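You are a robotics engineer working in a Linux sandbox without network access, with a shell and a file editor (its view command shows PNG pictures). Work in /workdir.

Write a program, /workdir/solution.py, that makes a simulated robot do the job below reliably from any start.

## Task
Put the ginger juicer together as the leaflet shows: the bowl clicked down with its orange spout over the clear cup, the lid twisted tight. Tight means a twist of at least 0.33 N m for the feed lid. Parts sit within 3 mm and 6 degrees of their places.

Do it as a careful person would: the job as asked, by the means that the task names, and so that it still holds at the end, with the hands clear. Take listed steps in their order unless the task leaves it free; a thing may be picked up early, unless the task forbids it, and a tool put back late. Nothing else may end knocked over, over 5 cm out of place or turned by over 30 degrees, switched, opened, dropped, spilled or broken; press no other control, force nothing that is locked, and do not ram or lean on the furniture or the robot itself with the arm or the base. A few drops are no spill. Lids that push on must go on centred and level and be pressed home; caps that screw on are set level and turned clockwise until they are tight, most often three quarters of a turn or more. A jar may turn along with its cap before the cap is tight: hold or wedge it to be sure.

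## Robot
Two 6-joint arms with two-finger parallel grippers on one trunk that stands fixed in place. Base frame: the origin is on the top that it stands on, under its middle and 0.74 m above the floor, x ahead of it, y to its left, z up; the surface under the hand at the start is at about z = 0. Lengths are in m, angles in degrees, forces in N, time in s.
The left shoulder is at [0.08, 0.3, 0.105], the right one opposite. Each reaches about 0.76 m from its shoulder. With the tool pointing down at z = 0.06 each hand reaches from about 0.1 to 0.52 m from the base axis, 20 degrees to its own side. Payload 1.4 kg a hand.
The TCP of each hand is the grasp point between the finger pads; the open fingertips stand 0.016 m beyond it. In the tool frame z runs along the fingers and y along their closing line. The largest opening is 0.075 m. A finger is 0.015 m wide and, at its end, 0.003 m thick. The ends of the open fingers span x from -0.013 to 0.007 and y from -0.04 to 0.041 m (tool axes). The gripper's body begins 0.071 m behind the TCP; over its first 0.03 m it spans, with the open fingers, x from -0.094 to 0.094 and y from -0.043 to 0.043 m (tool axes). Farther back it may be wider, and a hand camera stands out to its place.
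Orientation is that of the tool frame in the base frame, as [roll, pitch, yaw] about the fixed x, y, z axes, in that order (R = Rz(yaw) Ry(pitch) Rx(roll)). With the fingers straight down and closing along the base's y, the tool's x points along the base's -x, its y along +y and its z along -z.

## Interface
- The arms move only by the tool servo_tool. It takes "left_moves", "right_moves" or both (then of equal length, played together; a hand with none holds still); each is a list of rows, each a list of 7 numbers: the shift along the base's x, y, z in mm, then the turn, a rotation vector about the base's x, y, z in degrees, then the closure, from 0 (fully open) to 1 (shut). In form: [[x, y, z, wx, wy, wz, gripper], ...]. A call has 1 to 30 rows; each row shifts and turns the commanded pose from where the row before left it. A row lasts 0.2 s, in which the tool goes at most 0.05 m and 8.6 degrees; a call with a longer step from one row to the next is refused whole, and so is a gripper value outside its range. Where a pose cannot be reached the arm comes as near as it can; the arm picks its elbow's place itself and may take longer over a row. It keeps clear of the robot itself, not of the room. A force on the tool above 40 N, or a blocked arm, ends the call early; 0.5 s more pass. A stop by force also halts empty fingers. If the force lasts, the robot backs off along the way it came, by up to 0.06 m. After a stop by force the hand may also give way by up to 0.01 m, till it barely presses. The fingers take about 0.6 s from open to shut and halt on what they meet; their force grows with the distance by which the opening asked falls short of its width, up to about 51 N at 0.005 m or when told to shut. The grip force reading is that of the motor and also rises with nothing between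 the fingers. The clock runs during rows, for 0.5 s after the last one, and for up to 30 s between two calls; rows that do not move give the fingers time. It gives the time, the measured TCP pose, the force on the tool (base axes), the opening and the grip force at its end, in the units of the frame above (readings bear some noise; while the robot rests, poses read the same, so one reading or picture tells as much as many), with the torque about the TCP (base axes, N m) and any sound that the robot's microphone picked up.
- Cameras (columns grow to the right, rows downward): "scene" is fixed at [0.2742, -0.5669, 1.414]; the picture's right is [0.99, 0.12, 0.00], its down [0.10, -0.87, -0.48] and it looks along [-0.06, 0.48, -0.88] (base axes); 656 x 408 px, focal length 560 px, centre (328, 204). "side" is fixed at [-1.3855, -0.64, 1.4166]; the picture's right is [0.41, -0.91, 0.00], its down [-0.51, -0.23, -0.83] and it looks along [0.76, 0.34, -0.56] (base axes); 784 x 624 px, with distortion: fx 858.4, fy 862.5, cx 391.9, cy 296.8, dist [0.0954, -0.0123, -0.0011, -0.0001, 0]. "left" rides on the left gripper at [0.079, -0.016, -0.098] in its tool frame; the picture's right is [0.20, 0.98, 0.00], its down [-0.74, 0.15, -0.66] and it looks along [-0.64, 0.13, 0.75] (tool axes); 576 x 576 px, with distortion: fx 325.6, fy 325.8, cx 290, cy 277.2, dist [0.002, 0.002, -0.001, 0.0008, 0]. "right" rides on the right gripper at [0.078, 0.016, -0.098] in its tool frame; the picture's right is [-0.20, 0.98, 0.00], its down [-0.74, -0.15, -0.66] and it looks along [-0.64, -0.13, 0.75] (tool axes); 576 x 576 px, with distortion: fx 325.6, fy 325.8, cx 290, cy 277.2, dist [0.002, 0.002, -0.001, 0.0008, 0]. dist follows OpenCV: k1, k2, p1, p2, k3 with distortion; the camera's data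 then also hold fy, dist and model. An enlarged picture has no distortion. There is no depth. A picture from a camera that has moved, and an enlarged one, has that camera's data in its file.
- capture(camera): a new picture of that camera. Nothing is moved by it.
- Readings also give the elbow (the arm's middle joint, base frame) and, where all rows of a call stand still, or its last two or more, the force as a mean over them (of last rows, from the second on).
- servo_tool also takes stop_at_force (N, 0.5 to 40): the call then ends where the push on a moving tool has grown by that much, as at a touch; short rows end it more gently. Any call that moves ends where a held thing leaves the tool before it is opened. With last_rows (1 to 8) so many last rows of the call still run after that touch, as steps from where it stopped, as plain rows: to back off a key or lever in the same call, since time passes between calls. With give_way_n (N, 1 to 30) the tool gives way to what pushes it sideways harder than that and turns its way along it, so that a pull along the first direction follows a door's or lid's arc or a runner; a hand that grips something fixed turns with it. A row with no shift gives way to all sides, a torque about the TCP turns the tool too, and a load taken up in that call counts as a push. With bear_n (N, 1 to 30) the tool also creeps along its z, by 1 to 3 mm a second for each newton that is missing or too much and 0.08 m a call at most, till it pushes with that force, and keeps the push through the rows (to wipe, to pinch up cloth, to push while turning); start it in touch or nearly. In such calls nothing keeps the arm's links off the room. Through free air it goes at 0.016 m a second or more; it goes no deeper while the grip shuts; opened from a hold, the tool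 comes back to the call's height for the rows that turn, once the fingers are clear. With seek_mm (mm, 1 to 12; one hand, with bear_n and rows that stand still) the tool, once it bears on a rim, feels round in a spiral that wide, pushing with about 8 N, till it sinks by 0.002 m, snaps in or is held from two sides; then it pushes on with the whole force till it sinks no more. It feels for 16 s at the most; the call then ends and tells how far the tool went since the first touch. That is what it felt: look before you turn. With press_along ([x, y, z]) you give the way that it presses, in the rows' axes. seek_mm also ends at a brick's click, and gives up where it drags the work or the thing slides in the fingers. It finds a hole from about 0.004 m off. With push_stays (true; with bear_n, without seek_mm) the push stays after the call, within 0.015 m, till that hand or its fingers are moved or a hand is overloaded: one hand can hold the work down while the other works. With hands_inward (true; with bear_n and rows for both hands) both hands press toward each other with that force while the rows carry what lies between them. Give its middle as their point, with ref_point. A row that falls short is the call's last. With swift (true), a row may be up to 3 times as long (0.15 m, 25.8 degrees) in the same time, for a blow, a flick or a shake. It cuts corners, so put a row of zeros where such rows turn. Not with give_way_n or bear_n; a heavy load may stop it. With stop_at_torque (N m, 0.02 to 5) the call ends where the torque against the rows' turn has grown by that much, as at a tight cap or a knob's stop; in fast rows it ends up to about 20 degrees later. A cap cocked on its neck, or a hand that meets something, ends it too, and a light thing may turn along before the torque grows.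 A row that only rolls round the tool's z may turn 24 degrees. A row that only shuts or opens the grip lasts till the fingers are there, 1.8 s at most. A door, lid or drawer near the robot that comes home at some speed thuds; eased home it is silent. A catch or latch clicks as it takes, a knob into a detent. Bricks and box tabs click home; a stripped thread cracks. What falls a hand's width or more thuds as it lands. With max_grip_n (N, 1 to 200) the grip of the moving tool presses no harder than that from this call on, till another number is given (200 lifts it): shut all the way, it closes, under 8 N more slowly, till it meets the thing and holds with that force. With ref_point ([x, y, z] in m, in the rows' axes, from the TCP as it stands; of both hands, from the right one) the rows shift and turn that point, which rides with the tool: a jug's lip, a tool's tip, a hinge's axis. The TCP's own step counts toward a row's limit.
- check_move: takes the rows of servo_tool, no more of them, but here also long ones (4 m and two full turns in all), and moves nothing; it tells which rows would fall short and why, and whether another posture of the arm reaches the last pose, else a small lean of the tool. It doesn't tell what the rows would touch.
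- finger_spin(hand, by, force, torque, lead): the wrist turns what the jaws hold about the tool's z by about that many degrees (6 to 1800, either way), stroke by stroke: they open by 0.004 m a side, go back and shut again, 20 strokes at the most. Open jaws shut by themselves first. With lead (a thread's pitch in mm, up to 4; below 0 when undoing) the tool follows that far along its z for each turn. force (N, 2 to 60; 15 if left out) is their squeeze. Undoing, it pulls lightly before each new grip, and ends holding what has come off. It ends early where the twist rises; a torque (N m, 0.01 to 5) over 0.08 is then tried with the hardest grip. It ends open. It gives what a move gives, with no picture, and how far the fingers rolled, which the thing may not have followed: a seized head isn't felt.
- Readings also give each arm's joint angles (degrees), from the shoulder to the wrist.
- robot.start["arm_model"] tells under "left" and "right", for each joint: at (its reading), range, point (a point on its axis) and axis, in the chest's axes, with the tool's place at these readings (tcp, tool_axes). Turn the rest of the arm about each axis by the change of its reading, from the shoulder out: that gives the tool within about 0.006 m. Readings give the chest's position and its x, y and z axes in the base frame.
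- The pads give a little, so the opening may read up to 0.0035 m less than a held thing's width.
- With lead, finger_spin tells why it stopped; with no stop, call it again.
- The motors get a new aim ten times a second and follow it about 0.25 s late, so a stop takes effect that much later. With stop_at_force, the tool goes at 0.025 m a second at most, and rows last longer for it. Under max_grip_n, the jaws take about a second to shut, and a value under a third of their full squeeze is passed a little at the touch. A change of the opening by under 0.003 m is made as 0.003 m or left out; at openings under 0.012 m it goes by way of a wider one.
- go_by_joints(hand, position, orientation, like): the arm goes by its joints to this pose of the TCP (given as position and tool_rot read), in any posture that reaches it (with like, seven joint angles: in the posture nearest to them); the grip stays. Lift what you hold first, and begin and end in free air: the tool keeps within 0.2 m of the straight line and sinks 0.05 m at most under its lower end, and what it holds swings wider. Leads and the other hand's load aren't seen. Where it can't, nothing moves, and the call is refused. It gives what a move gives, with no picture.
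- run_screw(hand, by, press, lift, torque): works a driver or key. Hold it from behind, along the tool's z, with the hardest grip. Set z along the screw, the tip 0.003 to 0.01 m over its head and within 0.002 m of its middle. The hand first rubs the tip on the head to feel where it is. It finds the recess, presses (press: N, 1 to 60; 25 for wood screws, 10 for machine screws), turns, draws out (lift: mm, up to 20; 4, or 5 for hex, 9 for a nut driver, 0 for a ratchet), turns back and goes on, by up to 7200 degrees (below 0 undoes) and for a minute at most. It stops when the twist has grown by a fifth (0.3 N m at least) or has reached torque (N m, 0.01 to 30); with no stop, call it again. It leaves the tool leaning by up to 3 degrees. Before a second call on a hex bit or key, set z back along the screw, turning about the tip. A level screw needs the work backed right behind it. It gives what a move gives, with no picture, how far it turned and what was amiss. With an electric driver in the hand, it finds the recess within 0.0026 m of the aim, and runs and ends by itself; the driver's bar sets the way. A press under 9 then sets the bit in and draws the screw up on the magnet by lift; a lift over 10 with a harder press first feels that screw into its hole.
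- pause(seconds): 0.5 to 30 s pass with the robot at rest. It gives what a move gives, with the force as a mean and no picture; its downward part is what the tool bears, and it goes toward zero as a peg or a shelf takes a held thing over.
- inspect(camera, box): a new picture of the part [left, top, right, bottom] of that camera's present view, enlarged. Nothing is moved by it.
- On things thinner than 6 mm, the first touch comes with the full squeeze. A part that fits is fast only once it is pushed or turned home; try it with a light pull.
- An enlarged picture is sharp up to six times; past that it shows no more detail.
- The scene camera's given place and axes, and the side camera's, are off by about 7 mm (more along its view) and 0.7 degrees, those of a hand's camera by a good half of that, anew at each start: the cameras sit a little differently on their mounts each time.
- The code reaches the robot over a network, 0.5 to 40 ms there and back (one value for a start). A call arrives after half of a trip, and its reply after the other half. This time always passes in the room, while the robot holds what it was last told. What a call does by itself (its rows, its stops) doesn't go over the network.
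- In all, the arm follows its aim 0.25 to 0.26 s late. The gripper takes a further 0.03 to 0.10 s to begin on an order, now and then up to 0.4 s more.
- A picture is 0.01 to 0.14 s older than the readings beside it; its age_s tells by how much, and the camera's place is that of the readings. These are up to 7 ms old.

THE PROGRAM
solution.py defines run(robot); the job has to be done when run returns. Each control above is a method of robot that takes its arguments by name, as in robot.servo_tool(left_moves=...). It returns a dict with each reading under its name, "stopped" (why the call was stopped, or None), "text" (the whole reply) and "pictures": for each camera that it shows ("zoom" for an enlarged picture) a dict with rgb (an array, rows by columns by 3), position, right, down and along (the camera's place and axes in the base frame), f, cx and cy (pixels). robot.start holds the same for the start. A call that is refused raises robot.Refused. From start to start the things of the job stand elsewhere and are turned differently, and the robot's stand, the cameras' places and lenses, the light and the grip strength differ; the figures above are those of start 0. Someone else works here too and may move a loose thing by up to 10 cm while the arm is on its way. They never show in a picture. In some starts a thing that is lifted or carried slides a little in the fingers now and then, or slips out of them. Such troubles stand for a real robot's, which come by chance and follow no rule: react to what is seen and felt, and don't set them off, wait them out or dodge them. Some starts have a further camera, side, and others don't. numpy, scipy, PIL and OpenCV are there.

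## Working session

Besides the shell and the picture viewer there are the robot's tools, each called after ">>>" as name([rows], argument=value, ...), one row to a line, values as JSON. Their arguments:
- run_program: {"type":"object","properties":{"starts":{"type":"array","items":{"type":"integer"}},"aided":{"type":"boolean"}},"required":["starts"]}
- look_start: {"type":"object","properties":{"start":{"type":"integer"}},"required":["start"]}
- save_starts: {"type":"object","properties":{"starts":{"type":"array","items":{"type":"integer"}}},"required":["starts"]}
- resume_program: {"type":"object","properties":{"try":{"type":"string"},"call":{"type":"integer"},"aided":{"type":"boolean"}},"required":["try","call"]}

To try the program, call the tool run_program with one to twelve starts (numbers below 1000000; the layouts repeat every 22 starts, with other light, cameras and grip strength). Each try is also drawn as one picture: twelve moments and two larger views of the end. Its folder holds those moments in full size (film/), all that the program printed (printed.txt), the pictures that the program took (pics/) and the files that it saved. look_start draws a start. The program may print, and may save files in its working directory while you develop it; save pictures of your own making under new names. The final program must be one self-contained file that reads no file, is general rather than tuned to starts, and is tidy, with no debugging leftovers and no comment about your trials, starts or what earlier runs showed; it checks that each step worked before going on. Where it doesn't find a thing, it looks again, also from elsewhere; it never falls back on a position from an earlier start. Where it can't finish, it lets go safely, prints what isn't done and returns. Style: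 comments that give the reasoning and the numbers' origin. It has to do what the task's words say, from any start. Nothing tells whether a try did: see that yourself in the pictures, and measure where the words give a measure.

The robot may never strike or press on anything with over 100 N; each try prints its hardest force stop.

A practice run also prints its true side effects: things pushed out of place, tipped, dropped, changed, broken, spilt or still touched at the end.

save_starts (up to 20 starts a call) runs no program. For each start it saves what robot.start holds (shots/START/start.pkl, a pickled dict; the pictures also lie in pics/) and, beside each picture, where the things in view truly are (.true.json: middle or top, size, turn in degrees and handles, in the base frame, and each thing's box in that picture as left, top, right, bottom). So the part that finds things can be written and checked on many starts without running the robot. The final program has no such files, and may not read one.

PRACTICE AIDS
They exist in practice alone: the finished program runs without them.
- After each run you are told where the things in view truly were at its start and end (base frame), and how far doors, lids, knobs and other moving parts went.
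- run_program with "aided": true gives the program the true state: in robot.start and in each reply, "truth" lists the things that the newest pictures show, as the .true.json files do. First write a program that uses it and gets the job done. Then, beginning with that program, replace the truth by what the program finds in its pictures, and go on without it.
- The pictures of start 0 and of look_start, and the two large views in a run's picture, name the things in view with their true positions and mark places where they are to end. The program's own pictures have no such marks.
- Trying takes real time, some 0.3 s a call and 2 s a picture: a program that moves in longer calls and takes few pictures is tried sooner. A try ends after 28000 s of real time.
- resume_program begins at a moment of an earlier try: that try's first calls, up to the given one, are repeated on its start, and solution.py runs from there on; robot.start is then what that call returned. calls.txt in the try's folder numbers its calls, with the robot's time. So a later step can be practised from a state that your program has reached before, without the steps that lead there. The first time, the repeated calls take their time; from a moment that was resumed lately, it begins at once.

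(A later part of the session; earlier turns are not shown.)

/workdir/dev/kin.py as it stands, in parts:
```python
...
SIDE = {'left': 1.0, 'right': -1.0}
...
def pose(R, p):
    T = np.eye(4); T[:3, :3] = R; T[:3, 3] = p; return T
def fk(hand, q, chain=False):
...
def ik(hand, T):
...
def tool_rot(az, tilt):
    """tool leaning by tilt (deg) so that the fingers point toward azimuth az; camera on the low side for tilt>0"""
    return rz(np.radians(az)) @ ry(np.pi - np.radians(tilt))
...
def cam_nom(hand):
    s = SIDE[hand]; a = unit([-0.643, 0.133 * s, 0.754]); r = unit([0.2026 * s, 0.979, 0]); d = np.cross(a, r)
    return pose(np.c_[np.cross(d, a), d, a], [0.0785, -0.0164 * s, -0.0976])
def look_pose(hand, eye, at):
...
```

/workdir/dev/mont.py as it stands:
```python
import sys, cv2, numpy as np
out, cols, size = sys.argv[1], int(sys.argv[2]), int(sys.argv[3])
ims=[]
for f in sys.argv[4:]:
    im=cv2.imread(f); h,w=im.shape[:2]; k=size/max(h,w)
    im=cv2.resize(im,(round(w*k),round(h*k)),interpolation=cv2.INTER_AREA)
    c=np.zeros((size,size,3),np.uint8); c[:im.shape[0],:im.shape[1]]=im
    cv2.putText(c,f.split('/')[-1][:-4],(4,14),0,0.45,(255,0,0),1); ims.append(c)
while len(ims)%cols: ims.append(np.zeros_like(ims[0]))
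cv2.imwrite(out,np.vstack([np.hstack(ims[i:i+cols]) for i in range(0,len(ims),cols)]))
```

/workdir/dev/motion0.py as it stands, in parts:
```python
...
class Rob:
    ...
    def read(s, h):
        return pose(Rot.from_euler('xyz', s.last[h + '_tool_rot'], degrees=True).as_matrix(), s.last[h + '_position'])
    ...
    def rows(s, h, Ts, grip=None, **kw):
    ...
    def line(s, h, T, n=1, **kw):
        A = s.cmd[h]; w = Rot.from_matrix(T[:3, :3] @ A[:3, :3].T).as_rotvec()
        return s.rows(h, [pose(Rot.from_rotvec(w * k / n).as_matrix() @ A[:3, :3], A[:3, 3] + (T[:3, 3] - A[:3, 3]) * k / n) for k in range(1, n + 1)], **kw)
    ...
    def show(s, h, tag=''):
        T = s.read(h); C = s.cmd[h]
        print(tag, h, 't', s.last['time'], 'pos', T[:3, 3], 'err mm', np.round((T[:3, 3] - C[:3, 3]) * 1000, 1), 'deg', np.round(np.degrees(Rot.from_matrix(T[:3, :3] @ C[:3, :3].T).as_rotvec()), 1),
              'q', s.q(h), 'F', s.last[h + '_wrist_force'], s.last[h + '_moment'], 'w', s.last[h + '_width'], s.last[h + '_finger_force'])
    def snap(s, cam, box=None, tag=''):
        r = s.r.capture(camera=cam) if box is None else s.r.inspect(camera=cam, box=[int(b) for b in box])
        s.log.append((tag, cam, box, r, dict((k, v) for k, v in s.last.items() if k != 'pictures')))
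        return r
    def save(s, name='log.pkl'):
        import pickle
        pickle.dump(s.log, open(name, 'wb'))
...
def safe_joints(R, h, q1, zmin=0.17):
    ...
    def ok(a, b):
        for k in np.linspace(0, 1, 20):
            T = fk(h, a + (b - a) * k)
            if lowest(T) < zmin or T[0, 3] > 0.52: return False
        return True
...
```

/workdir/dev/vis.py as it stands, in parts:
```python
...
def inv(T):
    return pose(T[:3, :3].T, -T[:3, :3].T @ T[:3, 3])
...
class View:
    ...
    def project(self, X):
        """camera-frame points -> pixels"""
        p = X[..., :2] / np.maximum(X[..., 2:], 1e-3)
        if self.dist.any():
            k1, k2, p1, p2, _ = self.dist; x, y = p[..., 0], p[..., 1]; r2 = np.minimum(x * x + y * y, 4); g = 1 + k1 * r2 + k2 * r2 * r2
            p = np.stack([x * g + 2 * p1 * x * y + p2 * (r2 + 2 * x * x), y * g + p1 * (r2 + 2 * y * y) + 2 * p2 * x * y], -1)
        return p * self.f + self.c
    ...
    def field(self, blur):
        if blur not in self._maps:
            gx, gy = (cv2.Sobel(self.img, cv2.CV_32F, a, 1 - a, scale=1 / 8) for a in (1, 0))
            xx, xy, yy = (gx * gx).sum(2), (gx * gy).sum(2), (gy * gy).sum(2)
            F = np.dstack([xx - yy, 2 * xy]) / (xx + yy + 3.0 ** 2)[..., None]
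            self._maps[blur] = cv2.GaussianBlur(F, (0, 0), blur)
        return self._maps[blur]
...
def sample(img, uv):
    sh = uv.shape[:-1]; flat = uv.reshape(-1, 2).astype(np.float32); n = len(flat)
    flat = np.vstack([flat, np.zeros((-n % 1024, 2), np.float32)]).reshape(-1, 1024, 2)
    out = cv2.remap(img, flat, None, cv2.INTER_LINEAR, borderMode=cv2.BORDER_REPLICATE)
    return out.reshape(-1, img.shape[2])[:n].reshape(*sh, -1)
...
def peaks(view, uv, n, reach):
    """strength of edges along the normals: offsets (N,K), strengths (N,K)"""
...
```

```bash
cd /workdir/dev
cat > e4.py <<'EOF'
def run(robot):
    import pickle
    R = Rob(robot); rng = np.random.default_rng(1)
    for h in SIDE:
        T = pose(tool_rot(0, 25), [0.36, 0.3 * SIDE[h], 0.25]); R.line(h, T, 6)
    for h in SIDE:
        m, T, q = look_pose(h, [0.3, 0.42 * SIDE[h], 0.45], [0.9, 0.45 * SIDE[h], 0.6]); print(m, q, T[:3, 3]); safe_joints(R, h, q)
        for g in (0, .5, 1, 0):
            R.rows(h, [R.cmd[h]] * 7, grip=g); R.snap(h, tag=f'{g}'); R.show(h)
    R.save()
    h = 'left'; q0 = ik(h, pose(tool_rot(0, 38), [0.38, 0.32, 0.27])); safe_joints(R, h, q0)
    d = np.array([.4, .75, .75, .9, .6, .6])
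    def qn(): return ik(h, R.read(h))
    def err(qd): return (xf(R.read(h), [0.04, 0.04, 0.04]) - xf(fk(h, qd), [0.04, 0.04, 0.04])) * 1000
    def xf(T, p): return T[:3, :3] @ p + T[:3, 3]
    def send(qs): R.rows(h, [fk(h, q) for q in qs])
    out = {}
    for meth in 'ABCD':
        out[meth] = []
        for t in range(10):
            qd = ik(h, fk(h, q0) @ pose(Rot.from_rotvec(rng.normal(size=3) * 0.01).as_matrix(), rng.normal(size=3) * 0.003)); es = []; bias = np.zeros(6)
            for it in range(4):
                e = qd - qn(); s = np.sign(e) * (np.abs(e) > 0.08)
                if meth == 'A': send([qd + d * s * (0.85 + 0.1 * it)] * 5)
                if meth == 'B':
                    if it: bias += 0.7 * e
                    send([qd + bias + a * d * (-1) ** k for k, a in enumerate([3, 3, 2.6, 2.3, 2, 1.8, 1.6, 1.4, 1.2, 1, .8, .5, 0, 0])])
                if meth == 'C': send([qd + e * 0.5 + d * s * 1.25] * 2 + [qd] * 2)
                if meth == 'D': send([qd + e * 1.0 + d * s * 1.6] * 1 + [qd] * 2)
                es.append(np.r_[err(qd), qn() - qd, e])
            out[meth].append(es)
        E = np.array(out[meth]); print(meth, 'xy rms by iteration', np.sqrt((E[:, :, :2] ** 2).sum(2).mean(0)), 'z', np.sqrt((E[:, :, 2] ** 2).mean(0)), 'q', np.sqrt((E[:, 1:, 3:9] ** 2).mean((0, 1))))
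    pickle.dump(out, open('fine.pkl', 'wb'))
EOF
cat kin.py motion0.py e4.py > ../solution.py
```

```text
(no output)
```

>>> run_program(starts=[8])

```text
start 8: the program ran to its end; ended at 377 s after 181 calls; force stops 0; side effects: none; picture: runs/006_start8/film.png
truly, at the start (base frame, m): pulp cup middle [0.141, -0.083, 0.04], turned 179.0 degrees; juice cup middle [0.13, 0.12, 0.04], turned -76.0 degrees; wiper cage middle [0.262, 0.27, 0.035], turned -59.0 degrees; cone strainer middle [0.238, -0.314, 0.04], turned 168.0 degrees; juicer auger middle [0.464, -0.209, 0.041], turned 179.0 degrees; juicer pusher middle [0.242, 0.14, 0.042], turned 114.0 degrees; juicer bowl middle [0.43, 0.171, 0.033], turned -78.0 degrees; feed lid middle [0.434, -0.416, 0.05], turned 159.0 degrees; juicer base middle [0.33, -0.055, 0.076], turned -90.0 degrees; juicer leaflet middle [0.619, -0.055, 0.133], turned -90.0 degrees; drip pan middle [0.281, -0.596, 0.015], turned -65.0 degrees; cross bar middle [0.44, -0.62, 0.012], turned -87.0 degrees; walnut tray middle [0.22, 0.6, 0.014], turned -90.0 degrees
truly, at the end (base frame, m): pulp cup middle [0.141, -0.083, 0.04], turned 179.0 degrees; juice cup middle [0.13, 0.12, 0.04], turned -76.0 degrees; wiper cage middle [0.262, 0.27, 0.035], turned -59.0 degrees; cone strainer middle [0.238, -0.314, 0.04], turned 168.0 degrees; juicer auger middle [0.464, -0.209, 0.041], turned 179.0 degrees; juicer pusher middle [0.242, 0.14, 0.042], turned 114.0 degrees; juicer bowl middle [0.43, 0.171, 0.033], turned -78.0 degrees; feed lid middle [0.434, -0.416, 0.05], turned 159.0 degrees; walnut tray middle [0.22, 0.6, 0.014], turned -90.0 degrees; juicer base middle [0.33, -0.055, 0.076], turned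 -90.0 degrees
46.58579982957181 [  1.8342  -7.8951  76.2838  27.7498 131.4142 -70.0715] [0.4225 0.4295 0.4793]
 left t 9.6 pos [0.4285 0.4303 0.4641] err mm [  6.    0.8 -15.2] deg [-0.6  2.8 -0.4] q [  1.4  -7.1  77.   29.6 130.5 -69.3] F [0.3, 0.6, -3.9] [-0.04, 0.08, -0.08] w 0.0751 0.0
 left t 11.8 pos [0.4279 0.4303 0.466 ] err mm [  5.4   0.8 -13.3] deg [-0.6  2.5 -0.3] q [  1.5  -7.1  76.7  29.6 130.8 -69.3] F [-1.9, 2.0, -4.7] [-0.03, 0.09, -0.11] w 0.0381 0.1
 left t 14.0 pos [0.4277 0.4302 0.4675] err mm [  5.2   0.7 -11.8] deg [-0.6  2.1 -0.3] q [  1.5  -7.2  76.7  29.2 130.7 -69.3] F [2.2, 1.3, -0.8] [-0.03, 0.1, 0.0] w 0.0 39.2
 left t 16.4 pos [0.4273 0.4303 0.4678] err mm [  4.8   0.8 -11.5] deg [-0.6  2.1 -0.2] q [  1.5  -7.2  76.6  29.2 130.9 -69.3] F [0.6, 0.6, -1.1] [-0.02, 0.1, -0.05] w 0.0745 0.0
46.352389633289505 [  1.913   -8.0484  76.8054  27.0487 131.6476 -70.6282] [ 0.4225 -0.4295  0.4793]
 right t 22.5 pos [ 0.426  -0.4314  0.4745] err mm [ 3.5 -1.9 -4.8] deg [0.6 0.6 0.3] q [  1.3  -7.6  76.7  27.8 130.7 -69.9] F [4.6, -0.6, 5.5] [0.03, 0.09, 0.1] w 0.0751 0.1
 right t 24.7 pos [ 0.425  -0.4315  0.4744] err mm [ 2.5 -2.  -4.9] deg [ 0.5  0.7 -0.1] q [  1.4  -7.6  76.7  27.8 131.2 -69.9] F [2.9, -1.6, 2.5] [0.06, 0.07, 0.09] w 0.0381 0.1
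 right t 27.1 pos [ 0.425  -0.4314  0.4744] err mm [ 2.5 -1.9 -4.9] deg [0.5 0.7 0. ] q [  1.5  -7.6  76.7  27.8 131.2 -70. ] F [1.8, -0.7, 2.5] [0.09, 0.02, 0.05] w 0.0 39.1
 right t 29.6 pos [ 0.425  -0.4313  0.4744] err mm [ 2.5 -1.8 -4.9] deg [0.5 0.7 0. ] q [  1.5  -7.6  76.7  27.8 131.2 -70. ] F [2.6, -1.3, 1.9] [0.05, 0.04, 0.03] w 0.0748 0.0
A xy rms by iteration [1.2632 1.0629 0.7803 1.1355] z [2.1844 1.885  1.8112 1.4038] q [0.109  0.1301 0.3392 0.1525 0.1676 0.1535]
B xy rms by iteration [1.8441 1.2068 0.9366 1.1252] z [1.8866 1.1517 0.974  1.0823] q [0.132  0.2605 0.3403 0.2393 0.1494 0.1515]
C xy rms by iteration [2.1661 1.6596 0.9146 0.8734] z [2.7783 1.3543 2.5539 1.2273] q [0.1886 0.3138 0.1893 0.0954 0.1491 0.1169]
D xy rms by iteration [2.5504 1.3452 1.0314 0.9872] z [3.13   1.0327 1.3231 0.5306] q [0.1828 0.2178 0.1706 0.0854 0.1588 0.1796]
```

```bash
cd /workdir/dev; cat > /tmp/t.py <<'EOF'
import pickle, cv2, numpy as np
L=pickle.load(open('/workdir/runs/006_start8/log.pkl','rb'))
ims=[]
for i in (0,1,2,4,5,6):
    tag,cam,box,r,st=L[i]; im=r['pictures'][cam]['rgb'][...,::-1]; im=(255*(im/255.)**0.7).astype(np.uint8).copy()
    for x in range(0,576,50):
        for y in range(200,576,50): cv2.circle(im,(x,y),1,(0,0,255) if x%100==0 and y%100==0 else (255,0,0),-1)
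    ims.append(im[180:])
cv2.imwrite('/tmp/a.png',np.vstack([np.hstack(ims[:3]),np.hstack(ims[3:])]))
EOF
python3 /tmp/t.py
```

```text
(no output)
```

View /tmp/a.png

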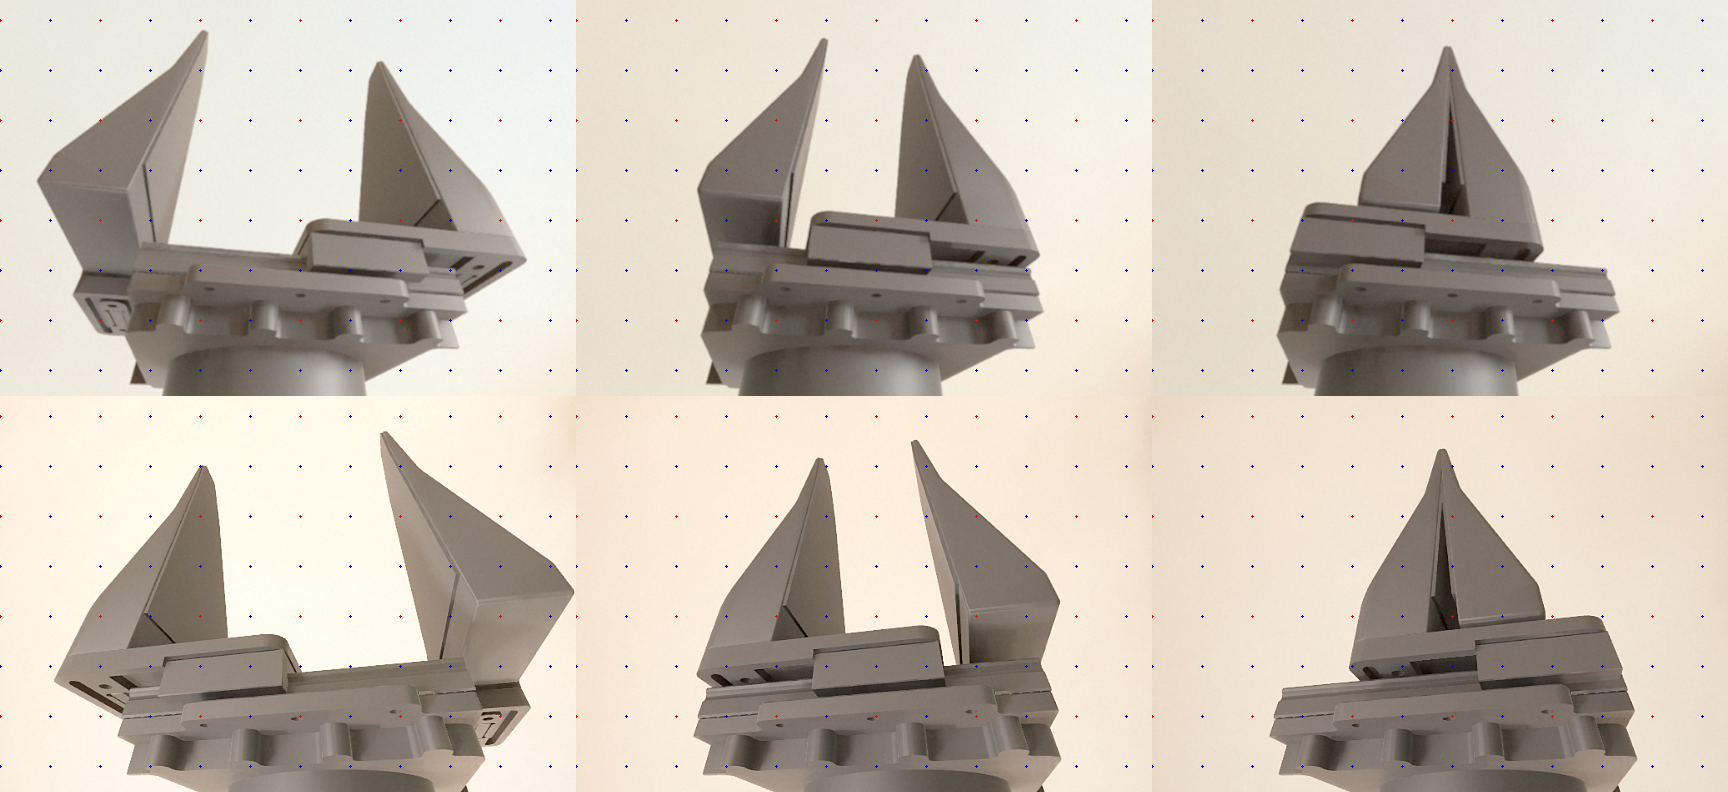

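```bash
cd /workdir/dev; cat > fing.py <<'EOF'
import pickle
from vis import *
from scipy.optimize import least_squares
np.set_printoptions(precision=1, suppress=True, linewidth=220)
L=pickle.load(open('/workdir/runs/006_start8/log.pkl','rb'))
V=[(L[i][1],L[i][4][L[i][1]+'_width'],View(L[i][3]['pictures'][L[i][1]])) for i in (0,1,2,4,5,6)]
def proj(v,h,w,s,P,m=np.zeros(3)):
    P=np.atleast_2d(P)*1e-3; X=np.c_[P[:,0],s*(w/2+P[:,1]),P[:,2]]-m*1e-3
    return v.project(xf(inv(cam_nom(h)),X))
cl={'T':[(0,-1,204,210),(1,-1,248,218),(0,1,380,241),(1,1,341,235)],'K1':[(0,-1,172,251),(1,-1,227,259),(2,-1,281,266),(0,1,399,280),(1,1,355,273),(2,1,305,268)],
'K2':[(0,-1,52,333),(1,-1,130,346),(2,-1,213,350),(0,1,487,367),(1,1,430,358),(2,1,372,350)],'K3':[(0,-1,38,361),(1,-1,122,370),(0,1,499,388),(1,1,440,378)],'K4':[(0,-1,204,250),(0,1,367,264),(1,1,330,255)]}
def res(p): return np.concatenate([proj(V[i][2],'left',V[i][1],s,p[1+3*k:4+3*k],np.array([0,p[0],0]))[0]-[u,v] for k,n in enumerate(cl) for i,s,u,v in cl[n]])
s=least_squares(res,np.zeros(16)); print(s.x[0],s.x[1:].reshape(-1,3),s.fun.std())
T,K1,K2,K3,K4=s.x[1:].reshape(-1,3)
# polyline: pad back edge -> tip -> outer edge
P=np.array([[-30,1,-22],[K4[0],0.3,K4[2]],[T[0],0,T[2]],[T[0],3,T[2]],K1,K2,K3]); P0=P.copy(); m={'left':np.array([0,s.x[0],0.]),'right':np.zeros(3)}
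def pts(P,n=14):
    u=(np.arange(n)+.5)/n; X=[a+(b-a)*u[:,None] for a,b in zip(P[:-1],P[1:])]; D=[np.tile(b-a,(n,1)) for a,b in zip(P[:-1],P[1:])]
    return np.vstack(X),np.vstack(D)
for reach in (25,20,12,8,5,4,3,3):
    obs=[]
    for h,w,v in V:
        for sg in (-1,1):
            X,D=pts(P); uv=proj(v,h,w,sg,X,m[h]); t=proj(v,h,w,sg,X+D*.01,m[h])-uv; t/=np.linalg.norm(t,axis=1)[:,None]; n=np.c_[t[:,1],-t[:,0]]
            off,st=peaks(v,uv,n,reach); sc=st*(st>25)*np.exp(-off**2/(2*reach**2)); b=sc.argmax(1); ar=np.arange(len(b)); ok=sc[ar,b]>0
            if w<.01: ok[:42]=False
            obs.append((h,w,v,sg,ok,n,uv+n*off[ar,b][:,None]))
    def res(p):
        Q=p[:21].reshape(7,3); mm={'left':p[21:24],'right':p[24:27]}; X,_=pts(Q)
        return np.concatenate([((proj(v,h,w,sg,X,mm[h])-u)*n).sum(1)[ok] for h,w,v,sg,ok,n,u in obs]+[(Q-P0).ravel()/5,p[21:24]/1*[1,.1,1],p[24:]/10])
    s=least_squares(res,np.r_[P.ravel(),m['left'],m['right']],loss='soft_l1'); P=s.x[:21].reshape(7,3); m={'left':s.x[21:24],'right':s.x[24:]}
print(P,m,np.median(np.abs(s.fun)))
pickle.dump(P,open('fing.pkl','wb'))
# mount fit on the start pictures
ms=[]
for st in range(20):
    S=pickle.load(open(f'../shots/{st}/start.pkl','rb'))
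    for h in SIDE:
        v=View(S['pictures'][h]); X,D=pts(P); F=v.field(1.5)
        def score(mm):
            tot=0
            for sg in (-1,1):
                uv=proj(v,h,.075,sg,X,mm); t=proj(v,h,.075,sg,X+D*.01,mm)-uv; t/=np.linalg.norm(t,axis=1)[:,None]; f=sample(F,uv)
                tot+=(f[:,0]*(t[:,1]**2-t[:,0]**2)-f[:,1]*2*t[:,0]*t[:,1]).mean()
            return -tot/2
        g=np.arange(-9,9.1,1.5); c=min((score(np.array([a,b,d])),a,b,d) for a in g for b in g for d in g)
        from scipy.optimize import minimize
        r=minimize(score,c[1:],method='Nelder-Mead',options=dict(initial_simplex=np.array(c[1:])+np.vstack([np.zeros(3),np.eye(3)]))); ms.append(np.r_[r.x,r.fun*100])
ms=np.array(ms); print(ms[0::2].T,ms[1::2].T,ms[0::2].mean(0),ms[1::2].mean(0),ms.std(0),sep='\n')
EOF
time python3 fing.py
```

```text
0.6510114390535185 [[ 11.1  -1.3  12.2]
 [  6.1   4.1  -7. ]
 [  5.7  22.4 -43.9]
 [  4.   23.2 -50.4]
 [  0.5  -3.7   7.4]] 6.235969799155754
[[-36.7   0.6 -17. ]
 [ -6.7  -0.8  16.9]
 [  7.4  -0.7  20. ]
 [  6.9   1.9  18. ]
 [  7.3   6.4  -8. ]
 [  7.   21.5 -43.4]
 [  3.9  24.7 -49.5]] {'left': array([ 0.5, -1.2, -0.9]), 'right': array([ 1.2, -1.7,  3.3])} 0.6115483869909224
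[[ -0.4   2.2  -2.6  -0.   -1.5   3.7  -3.6  -5.3   0.6   9.3   5.   -1.7  -3.3   1.6  -4.1   4.9  -0.2  -2.7  -0.8  -6.3]
 [  1.3   2.6  -1.6   0.5  -1.3  -0.2  -1.4   0.6  -1.2   8.9   0.5  -2.5   4.5  -0.2  -1.7  -1.8   4.4   1.1   1.4   1.1]
 [  3.9   5.    8.6  -1.7   3.6   3.4  11.7   8.3  -0.7  -5.5   5.1   8.1   8.3   3.8  10.    3.4   8.3   8.3   1.9   6.6]
 [-55.6 -65.  -54.5 -64.9 -55.2 -69.4 -61.  -68.8 -74.8 -37.2 -65.5 -63.9 -66.6 -62.8 -66.5 -68.4 -70.1 -63.2 -56.5 -71.2]]
[[  0.7   0.5  -3.   -0.3  -0.9  -2.1  -1.8   5.    1.2  -1.9  -6.3  -7.7  -2.1  -3.2  -1.7   4.2  -4.6  -0.4  -1.2  -2.4]
 [  0.5  -1.4  -1.2  -0.3  -2.2  -1.2  -4.3   3.2  -1.8  -1.2   2.1   5.8   2.8  -0.4  -2.9  -1.3  -2.   -3.8  -0.1   3.5]
 [  7.2  10.8  14.   -0.6   4.2   4.    8.6   2.5   4.4   7.9   5.5  12.8   8.1   5.8   5.6   0.1  13.    7.8   7.6  10.8]
 [-70.9 -68.9 -60.  -68.9 -71.1 -69.4 -69.5 -72.9 -50.8 -65.3 -73.1 -67.1 -34.2 -57.9 -69.7 -64.6 -59.7 -68.9 -67.5 -60.4]]
[ -0.3   0.8   5.  -63.1]
[ -1.4  -0.3   7.  -64.5]
[3.4 2.6 4.2 8.5]
real	0m51.850s
user	0m53.237s
sys	0m0.236s
```

```bash
cd /workdir/dev
cd ../runs; python3 ../dev/mont.py /tmp/a.png 4 400 $(ls 005_start3/pics/*_left.png | sed -n '2p;6p;10p') $(ls 005_start3/pics/*_right.png | sed -n '3p') $(ls 005_start9/pics/*_left.png | sed -n '2p;5p;9p') $(ls 005_start9/pics/*_right.png | sed -n '3p') $(ls 005_start10/pics/*_left.png | sed -n '2p') ../shots/{4,16,2}/pics/000_left.png
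```

```text
(no output)
```

View /tmp/a.png

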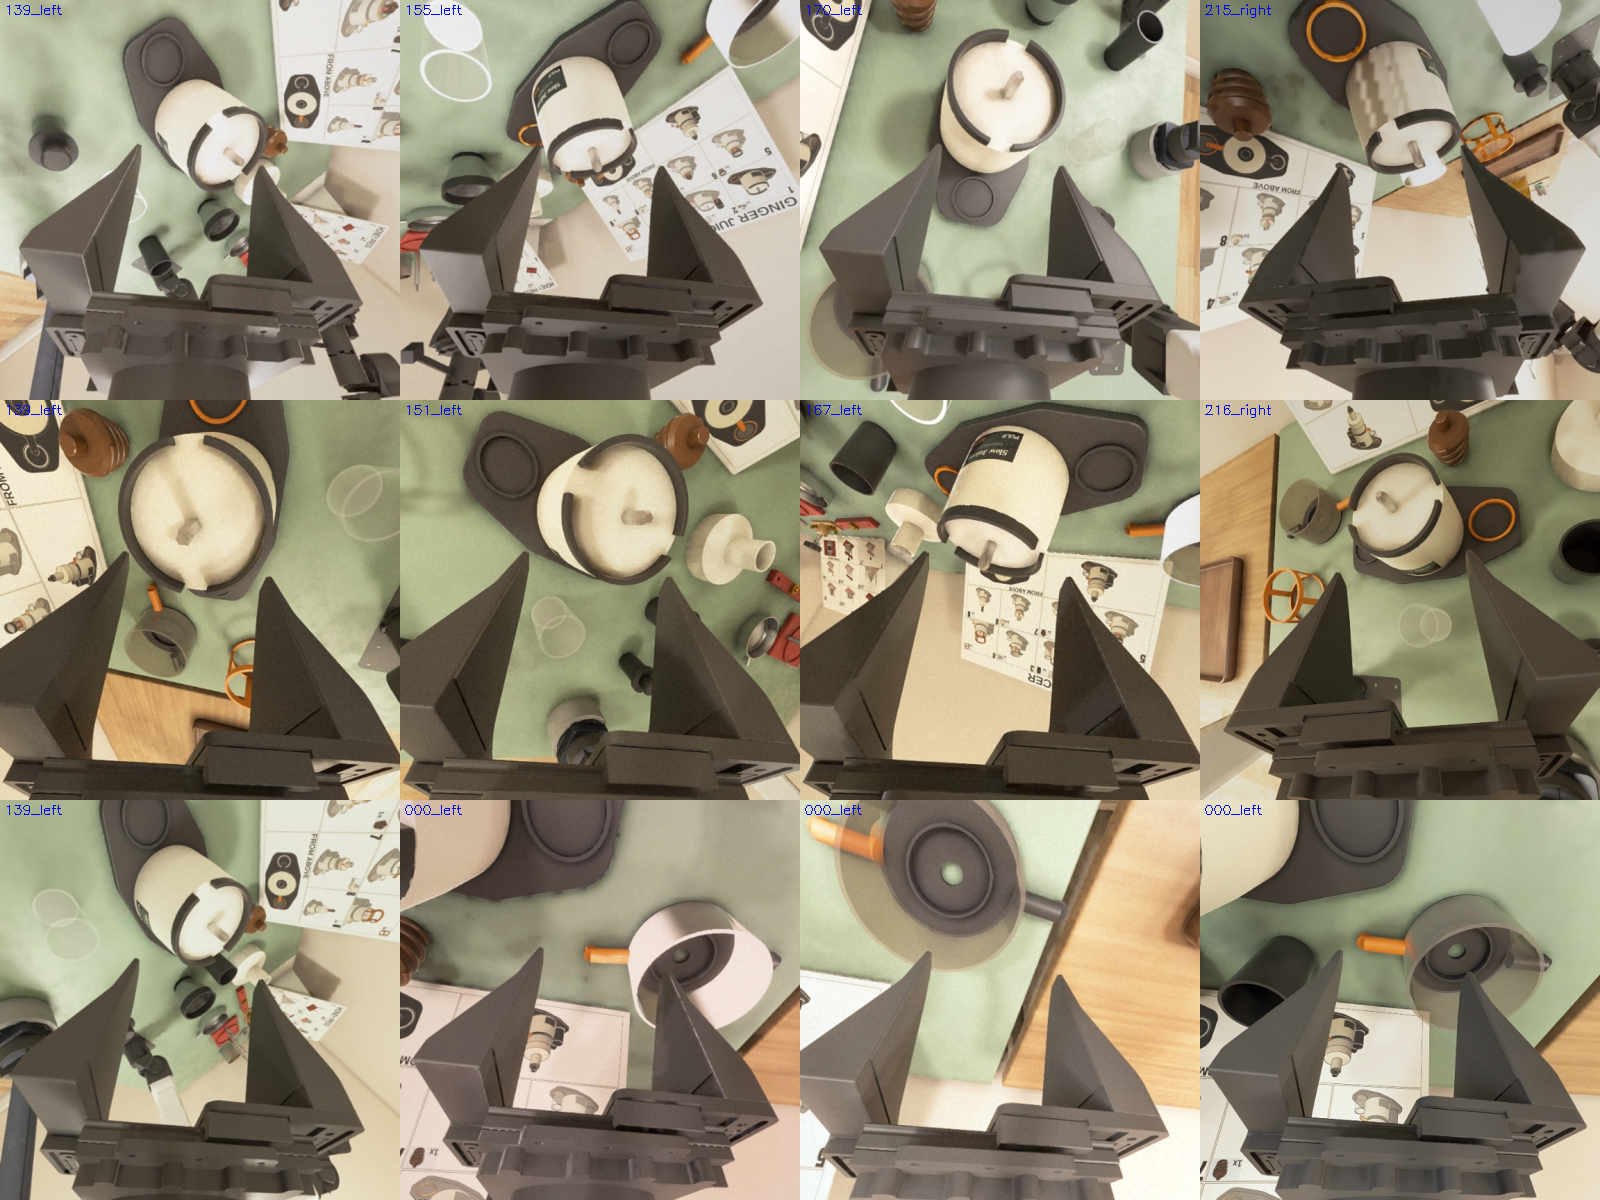

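```bash
cd /workdir; ls -la . dev runs | head -120
```

```text
.:
total 40
drwxr-xr-x  7 agent agent 4096 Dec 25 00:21 .
drwxr-xr-x 22 root  root  4096 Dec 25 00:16 ..
drwxr-xr-x  2 agent agent 4096 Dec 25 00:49 dev
drwxr-xr-x  2 agent agent 4096 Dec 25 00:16 pics
drwxr-xr-x  9 agent agent 4096 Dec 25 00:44 runs
drwxr-xr-x 22 agent agent 4096 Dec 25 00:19 shots
-rw-r--r--  1 agent agent 8705 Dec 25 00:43 solution.py
drwxr-xr-x  3 agent agent 4096 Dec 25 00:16 start0

dev:
total 78440
drwxr-xr-x 2 agent agent     4096 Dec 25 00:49 .
drwxr-xr-x 7 agent agent     4096 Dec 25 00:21 ..
-rw-r--r-- 1 agent agent     3485 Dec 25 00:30 ba.py
-rw-r--r-- 1 agent agent     7471 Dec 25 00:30 ba8.pkl
-rw-r--r-- 1 agent agent    81106 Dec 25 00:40 cal.pkl
-rw-r--r-- 1 agent agent     2302 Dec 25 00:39 cal.py
-rw-r--r-- 1 agent agent     1876 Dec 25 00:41 cal2.py
-rw-r--r-- 1 agent agent     1317 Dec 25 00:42 cal3.py
-rw-r--r-- 1 agent agent     1807 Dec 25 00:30 cor8.pkl
-rw-r--r-- 1 agent agent     1696 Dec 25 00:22 e1.py
-rw-r--r-- 1 agent agent     1653 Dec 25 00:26 e2.py
-rw-r--r-- 1 agent agent     1647 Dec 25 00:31 e3.py
-rw-r--r-- 1 agent agent     1972 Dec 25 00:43 e4.py
-rw-r--r-- 1 agent agent      318 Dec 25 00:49 fing.pkl
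-rw-r--r-- 1 agent agent     3338 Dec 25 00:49 fing.py
-rw-r--r-- 1 agent agent     2350 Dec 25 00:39 geo.py
-rw-r--r-- 1 agent agent     1069 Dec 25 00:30 geo0.py
-rw-r--r-- 1 agent agent     3239 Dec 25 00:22 kin.py
-rw-r--r-- 1 agent agent     1174 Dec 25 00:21 kin0.py
-rw-r--r-- 1 agent agent 80126647 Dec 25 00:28 m8.pkl
-rw-r--r-- 1 agent agent     2927 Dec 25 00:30 meas.py
-rw-r--r-- 1 agent agent      552 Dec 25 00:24 mont.py
-rw-r--r-- 1 agent agent     1346 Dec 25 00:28 mosaic.py
-rw-r--r-- 1 agent agent     3494 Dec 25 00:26 motion0.py
-rw-r--r-- 1 agent agent     1114 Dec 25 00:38 rect.py
-rw-r--r-- 1 agent agent     6113 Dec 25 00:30 vis.py

runs:
total 36
drwxr-xr-x 9 agent agent 4096 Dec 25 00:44 .
drwxr-xr-x 7 agent agent 4096 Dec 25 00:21 ..
drwxr-xr-x 4 agent agent 4096 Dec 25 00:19 002_start0
drwxr-xr-x 4 agent agent 4096 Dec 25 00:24 003_start7
drwxr-xr-x 4 agent agent 4096 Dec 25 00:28 004_start8
drwxr-xr-x 4 agent agent 4096 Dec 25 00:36 005_start10
drwxr-xr-x 4 agent agent 4096 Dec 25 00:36 005_start3
drwxr-xr-x 4 agent agent 4096 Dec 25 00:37 005_start9
drwxr-xr-x 4 agent agent 4096 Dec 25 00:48 006_start8
```

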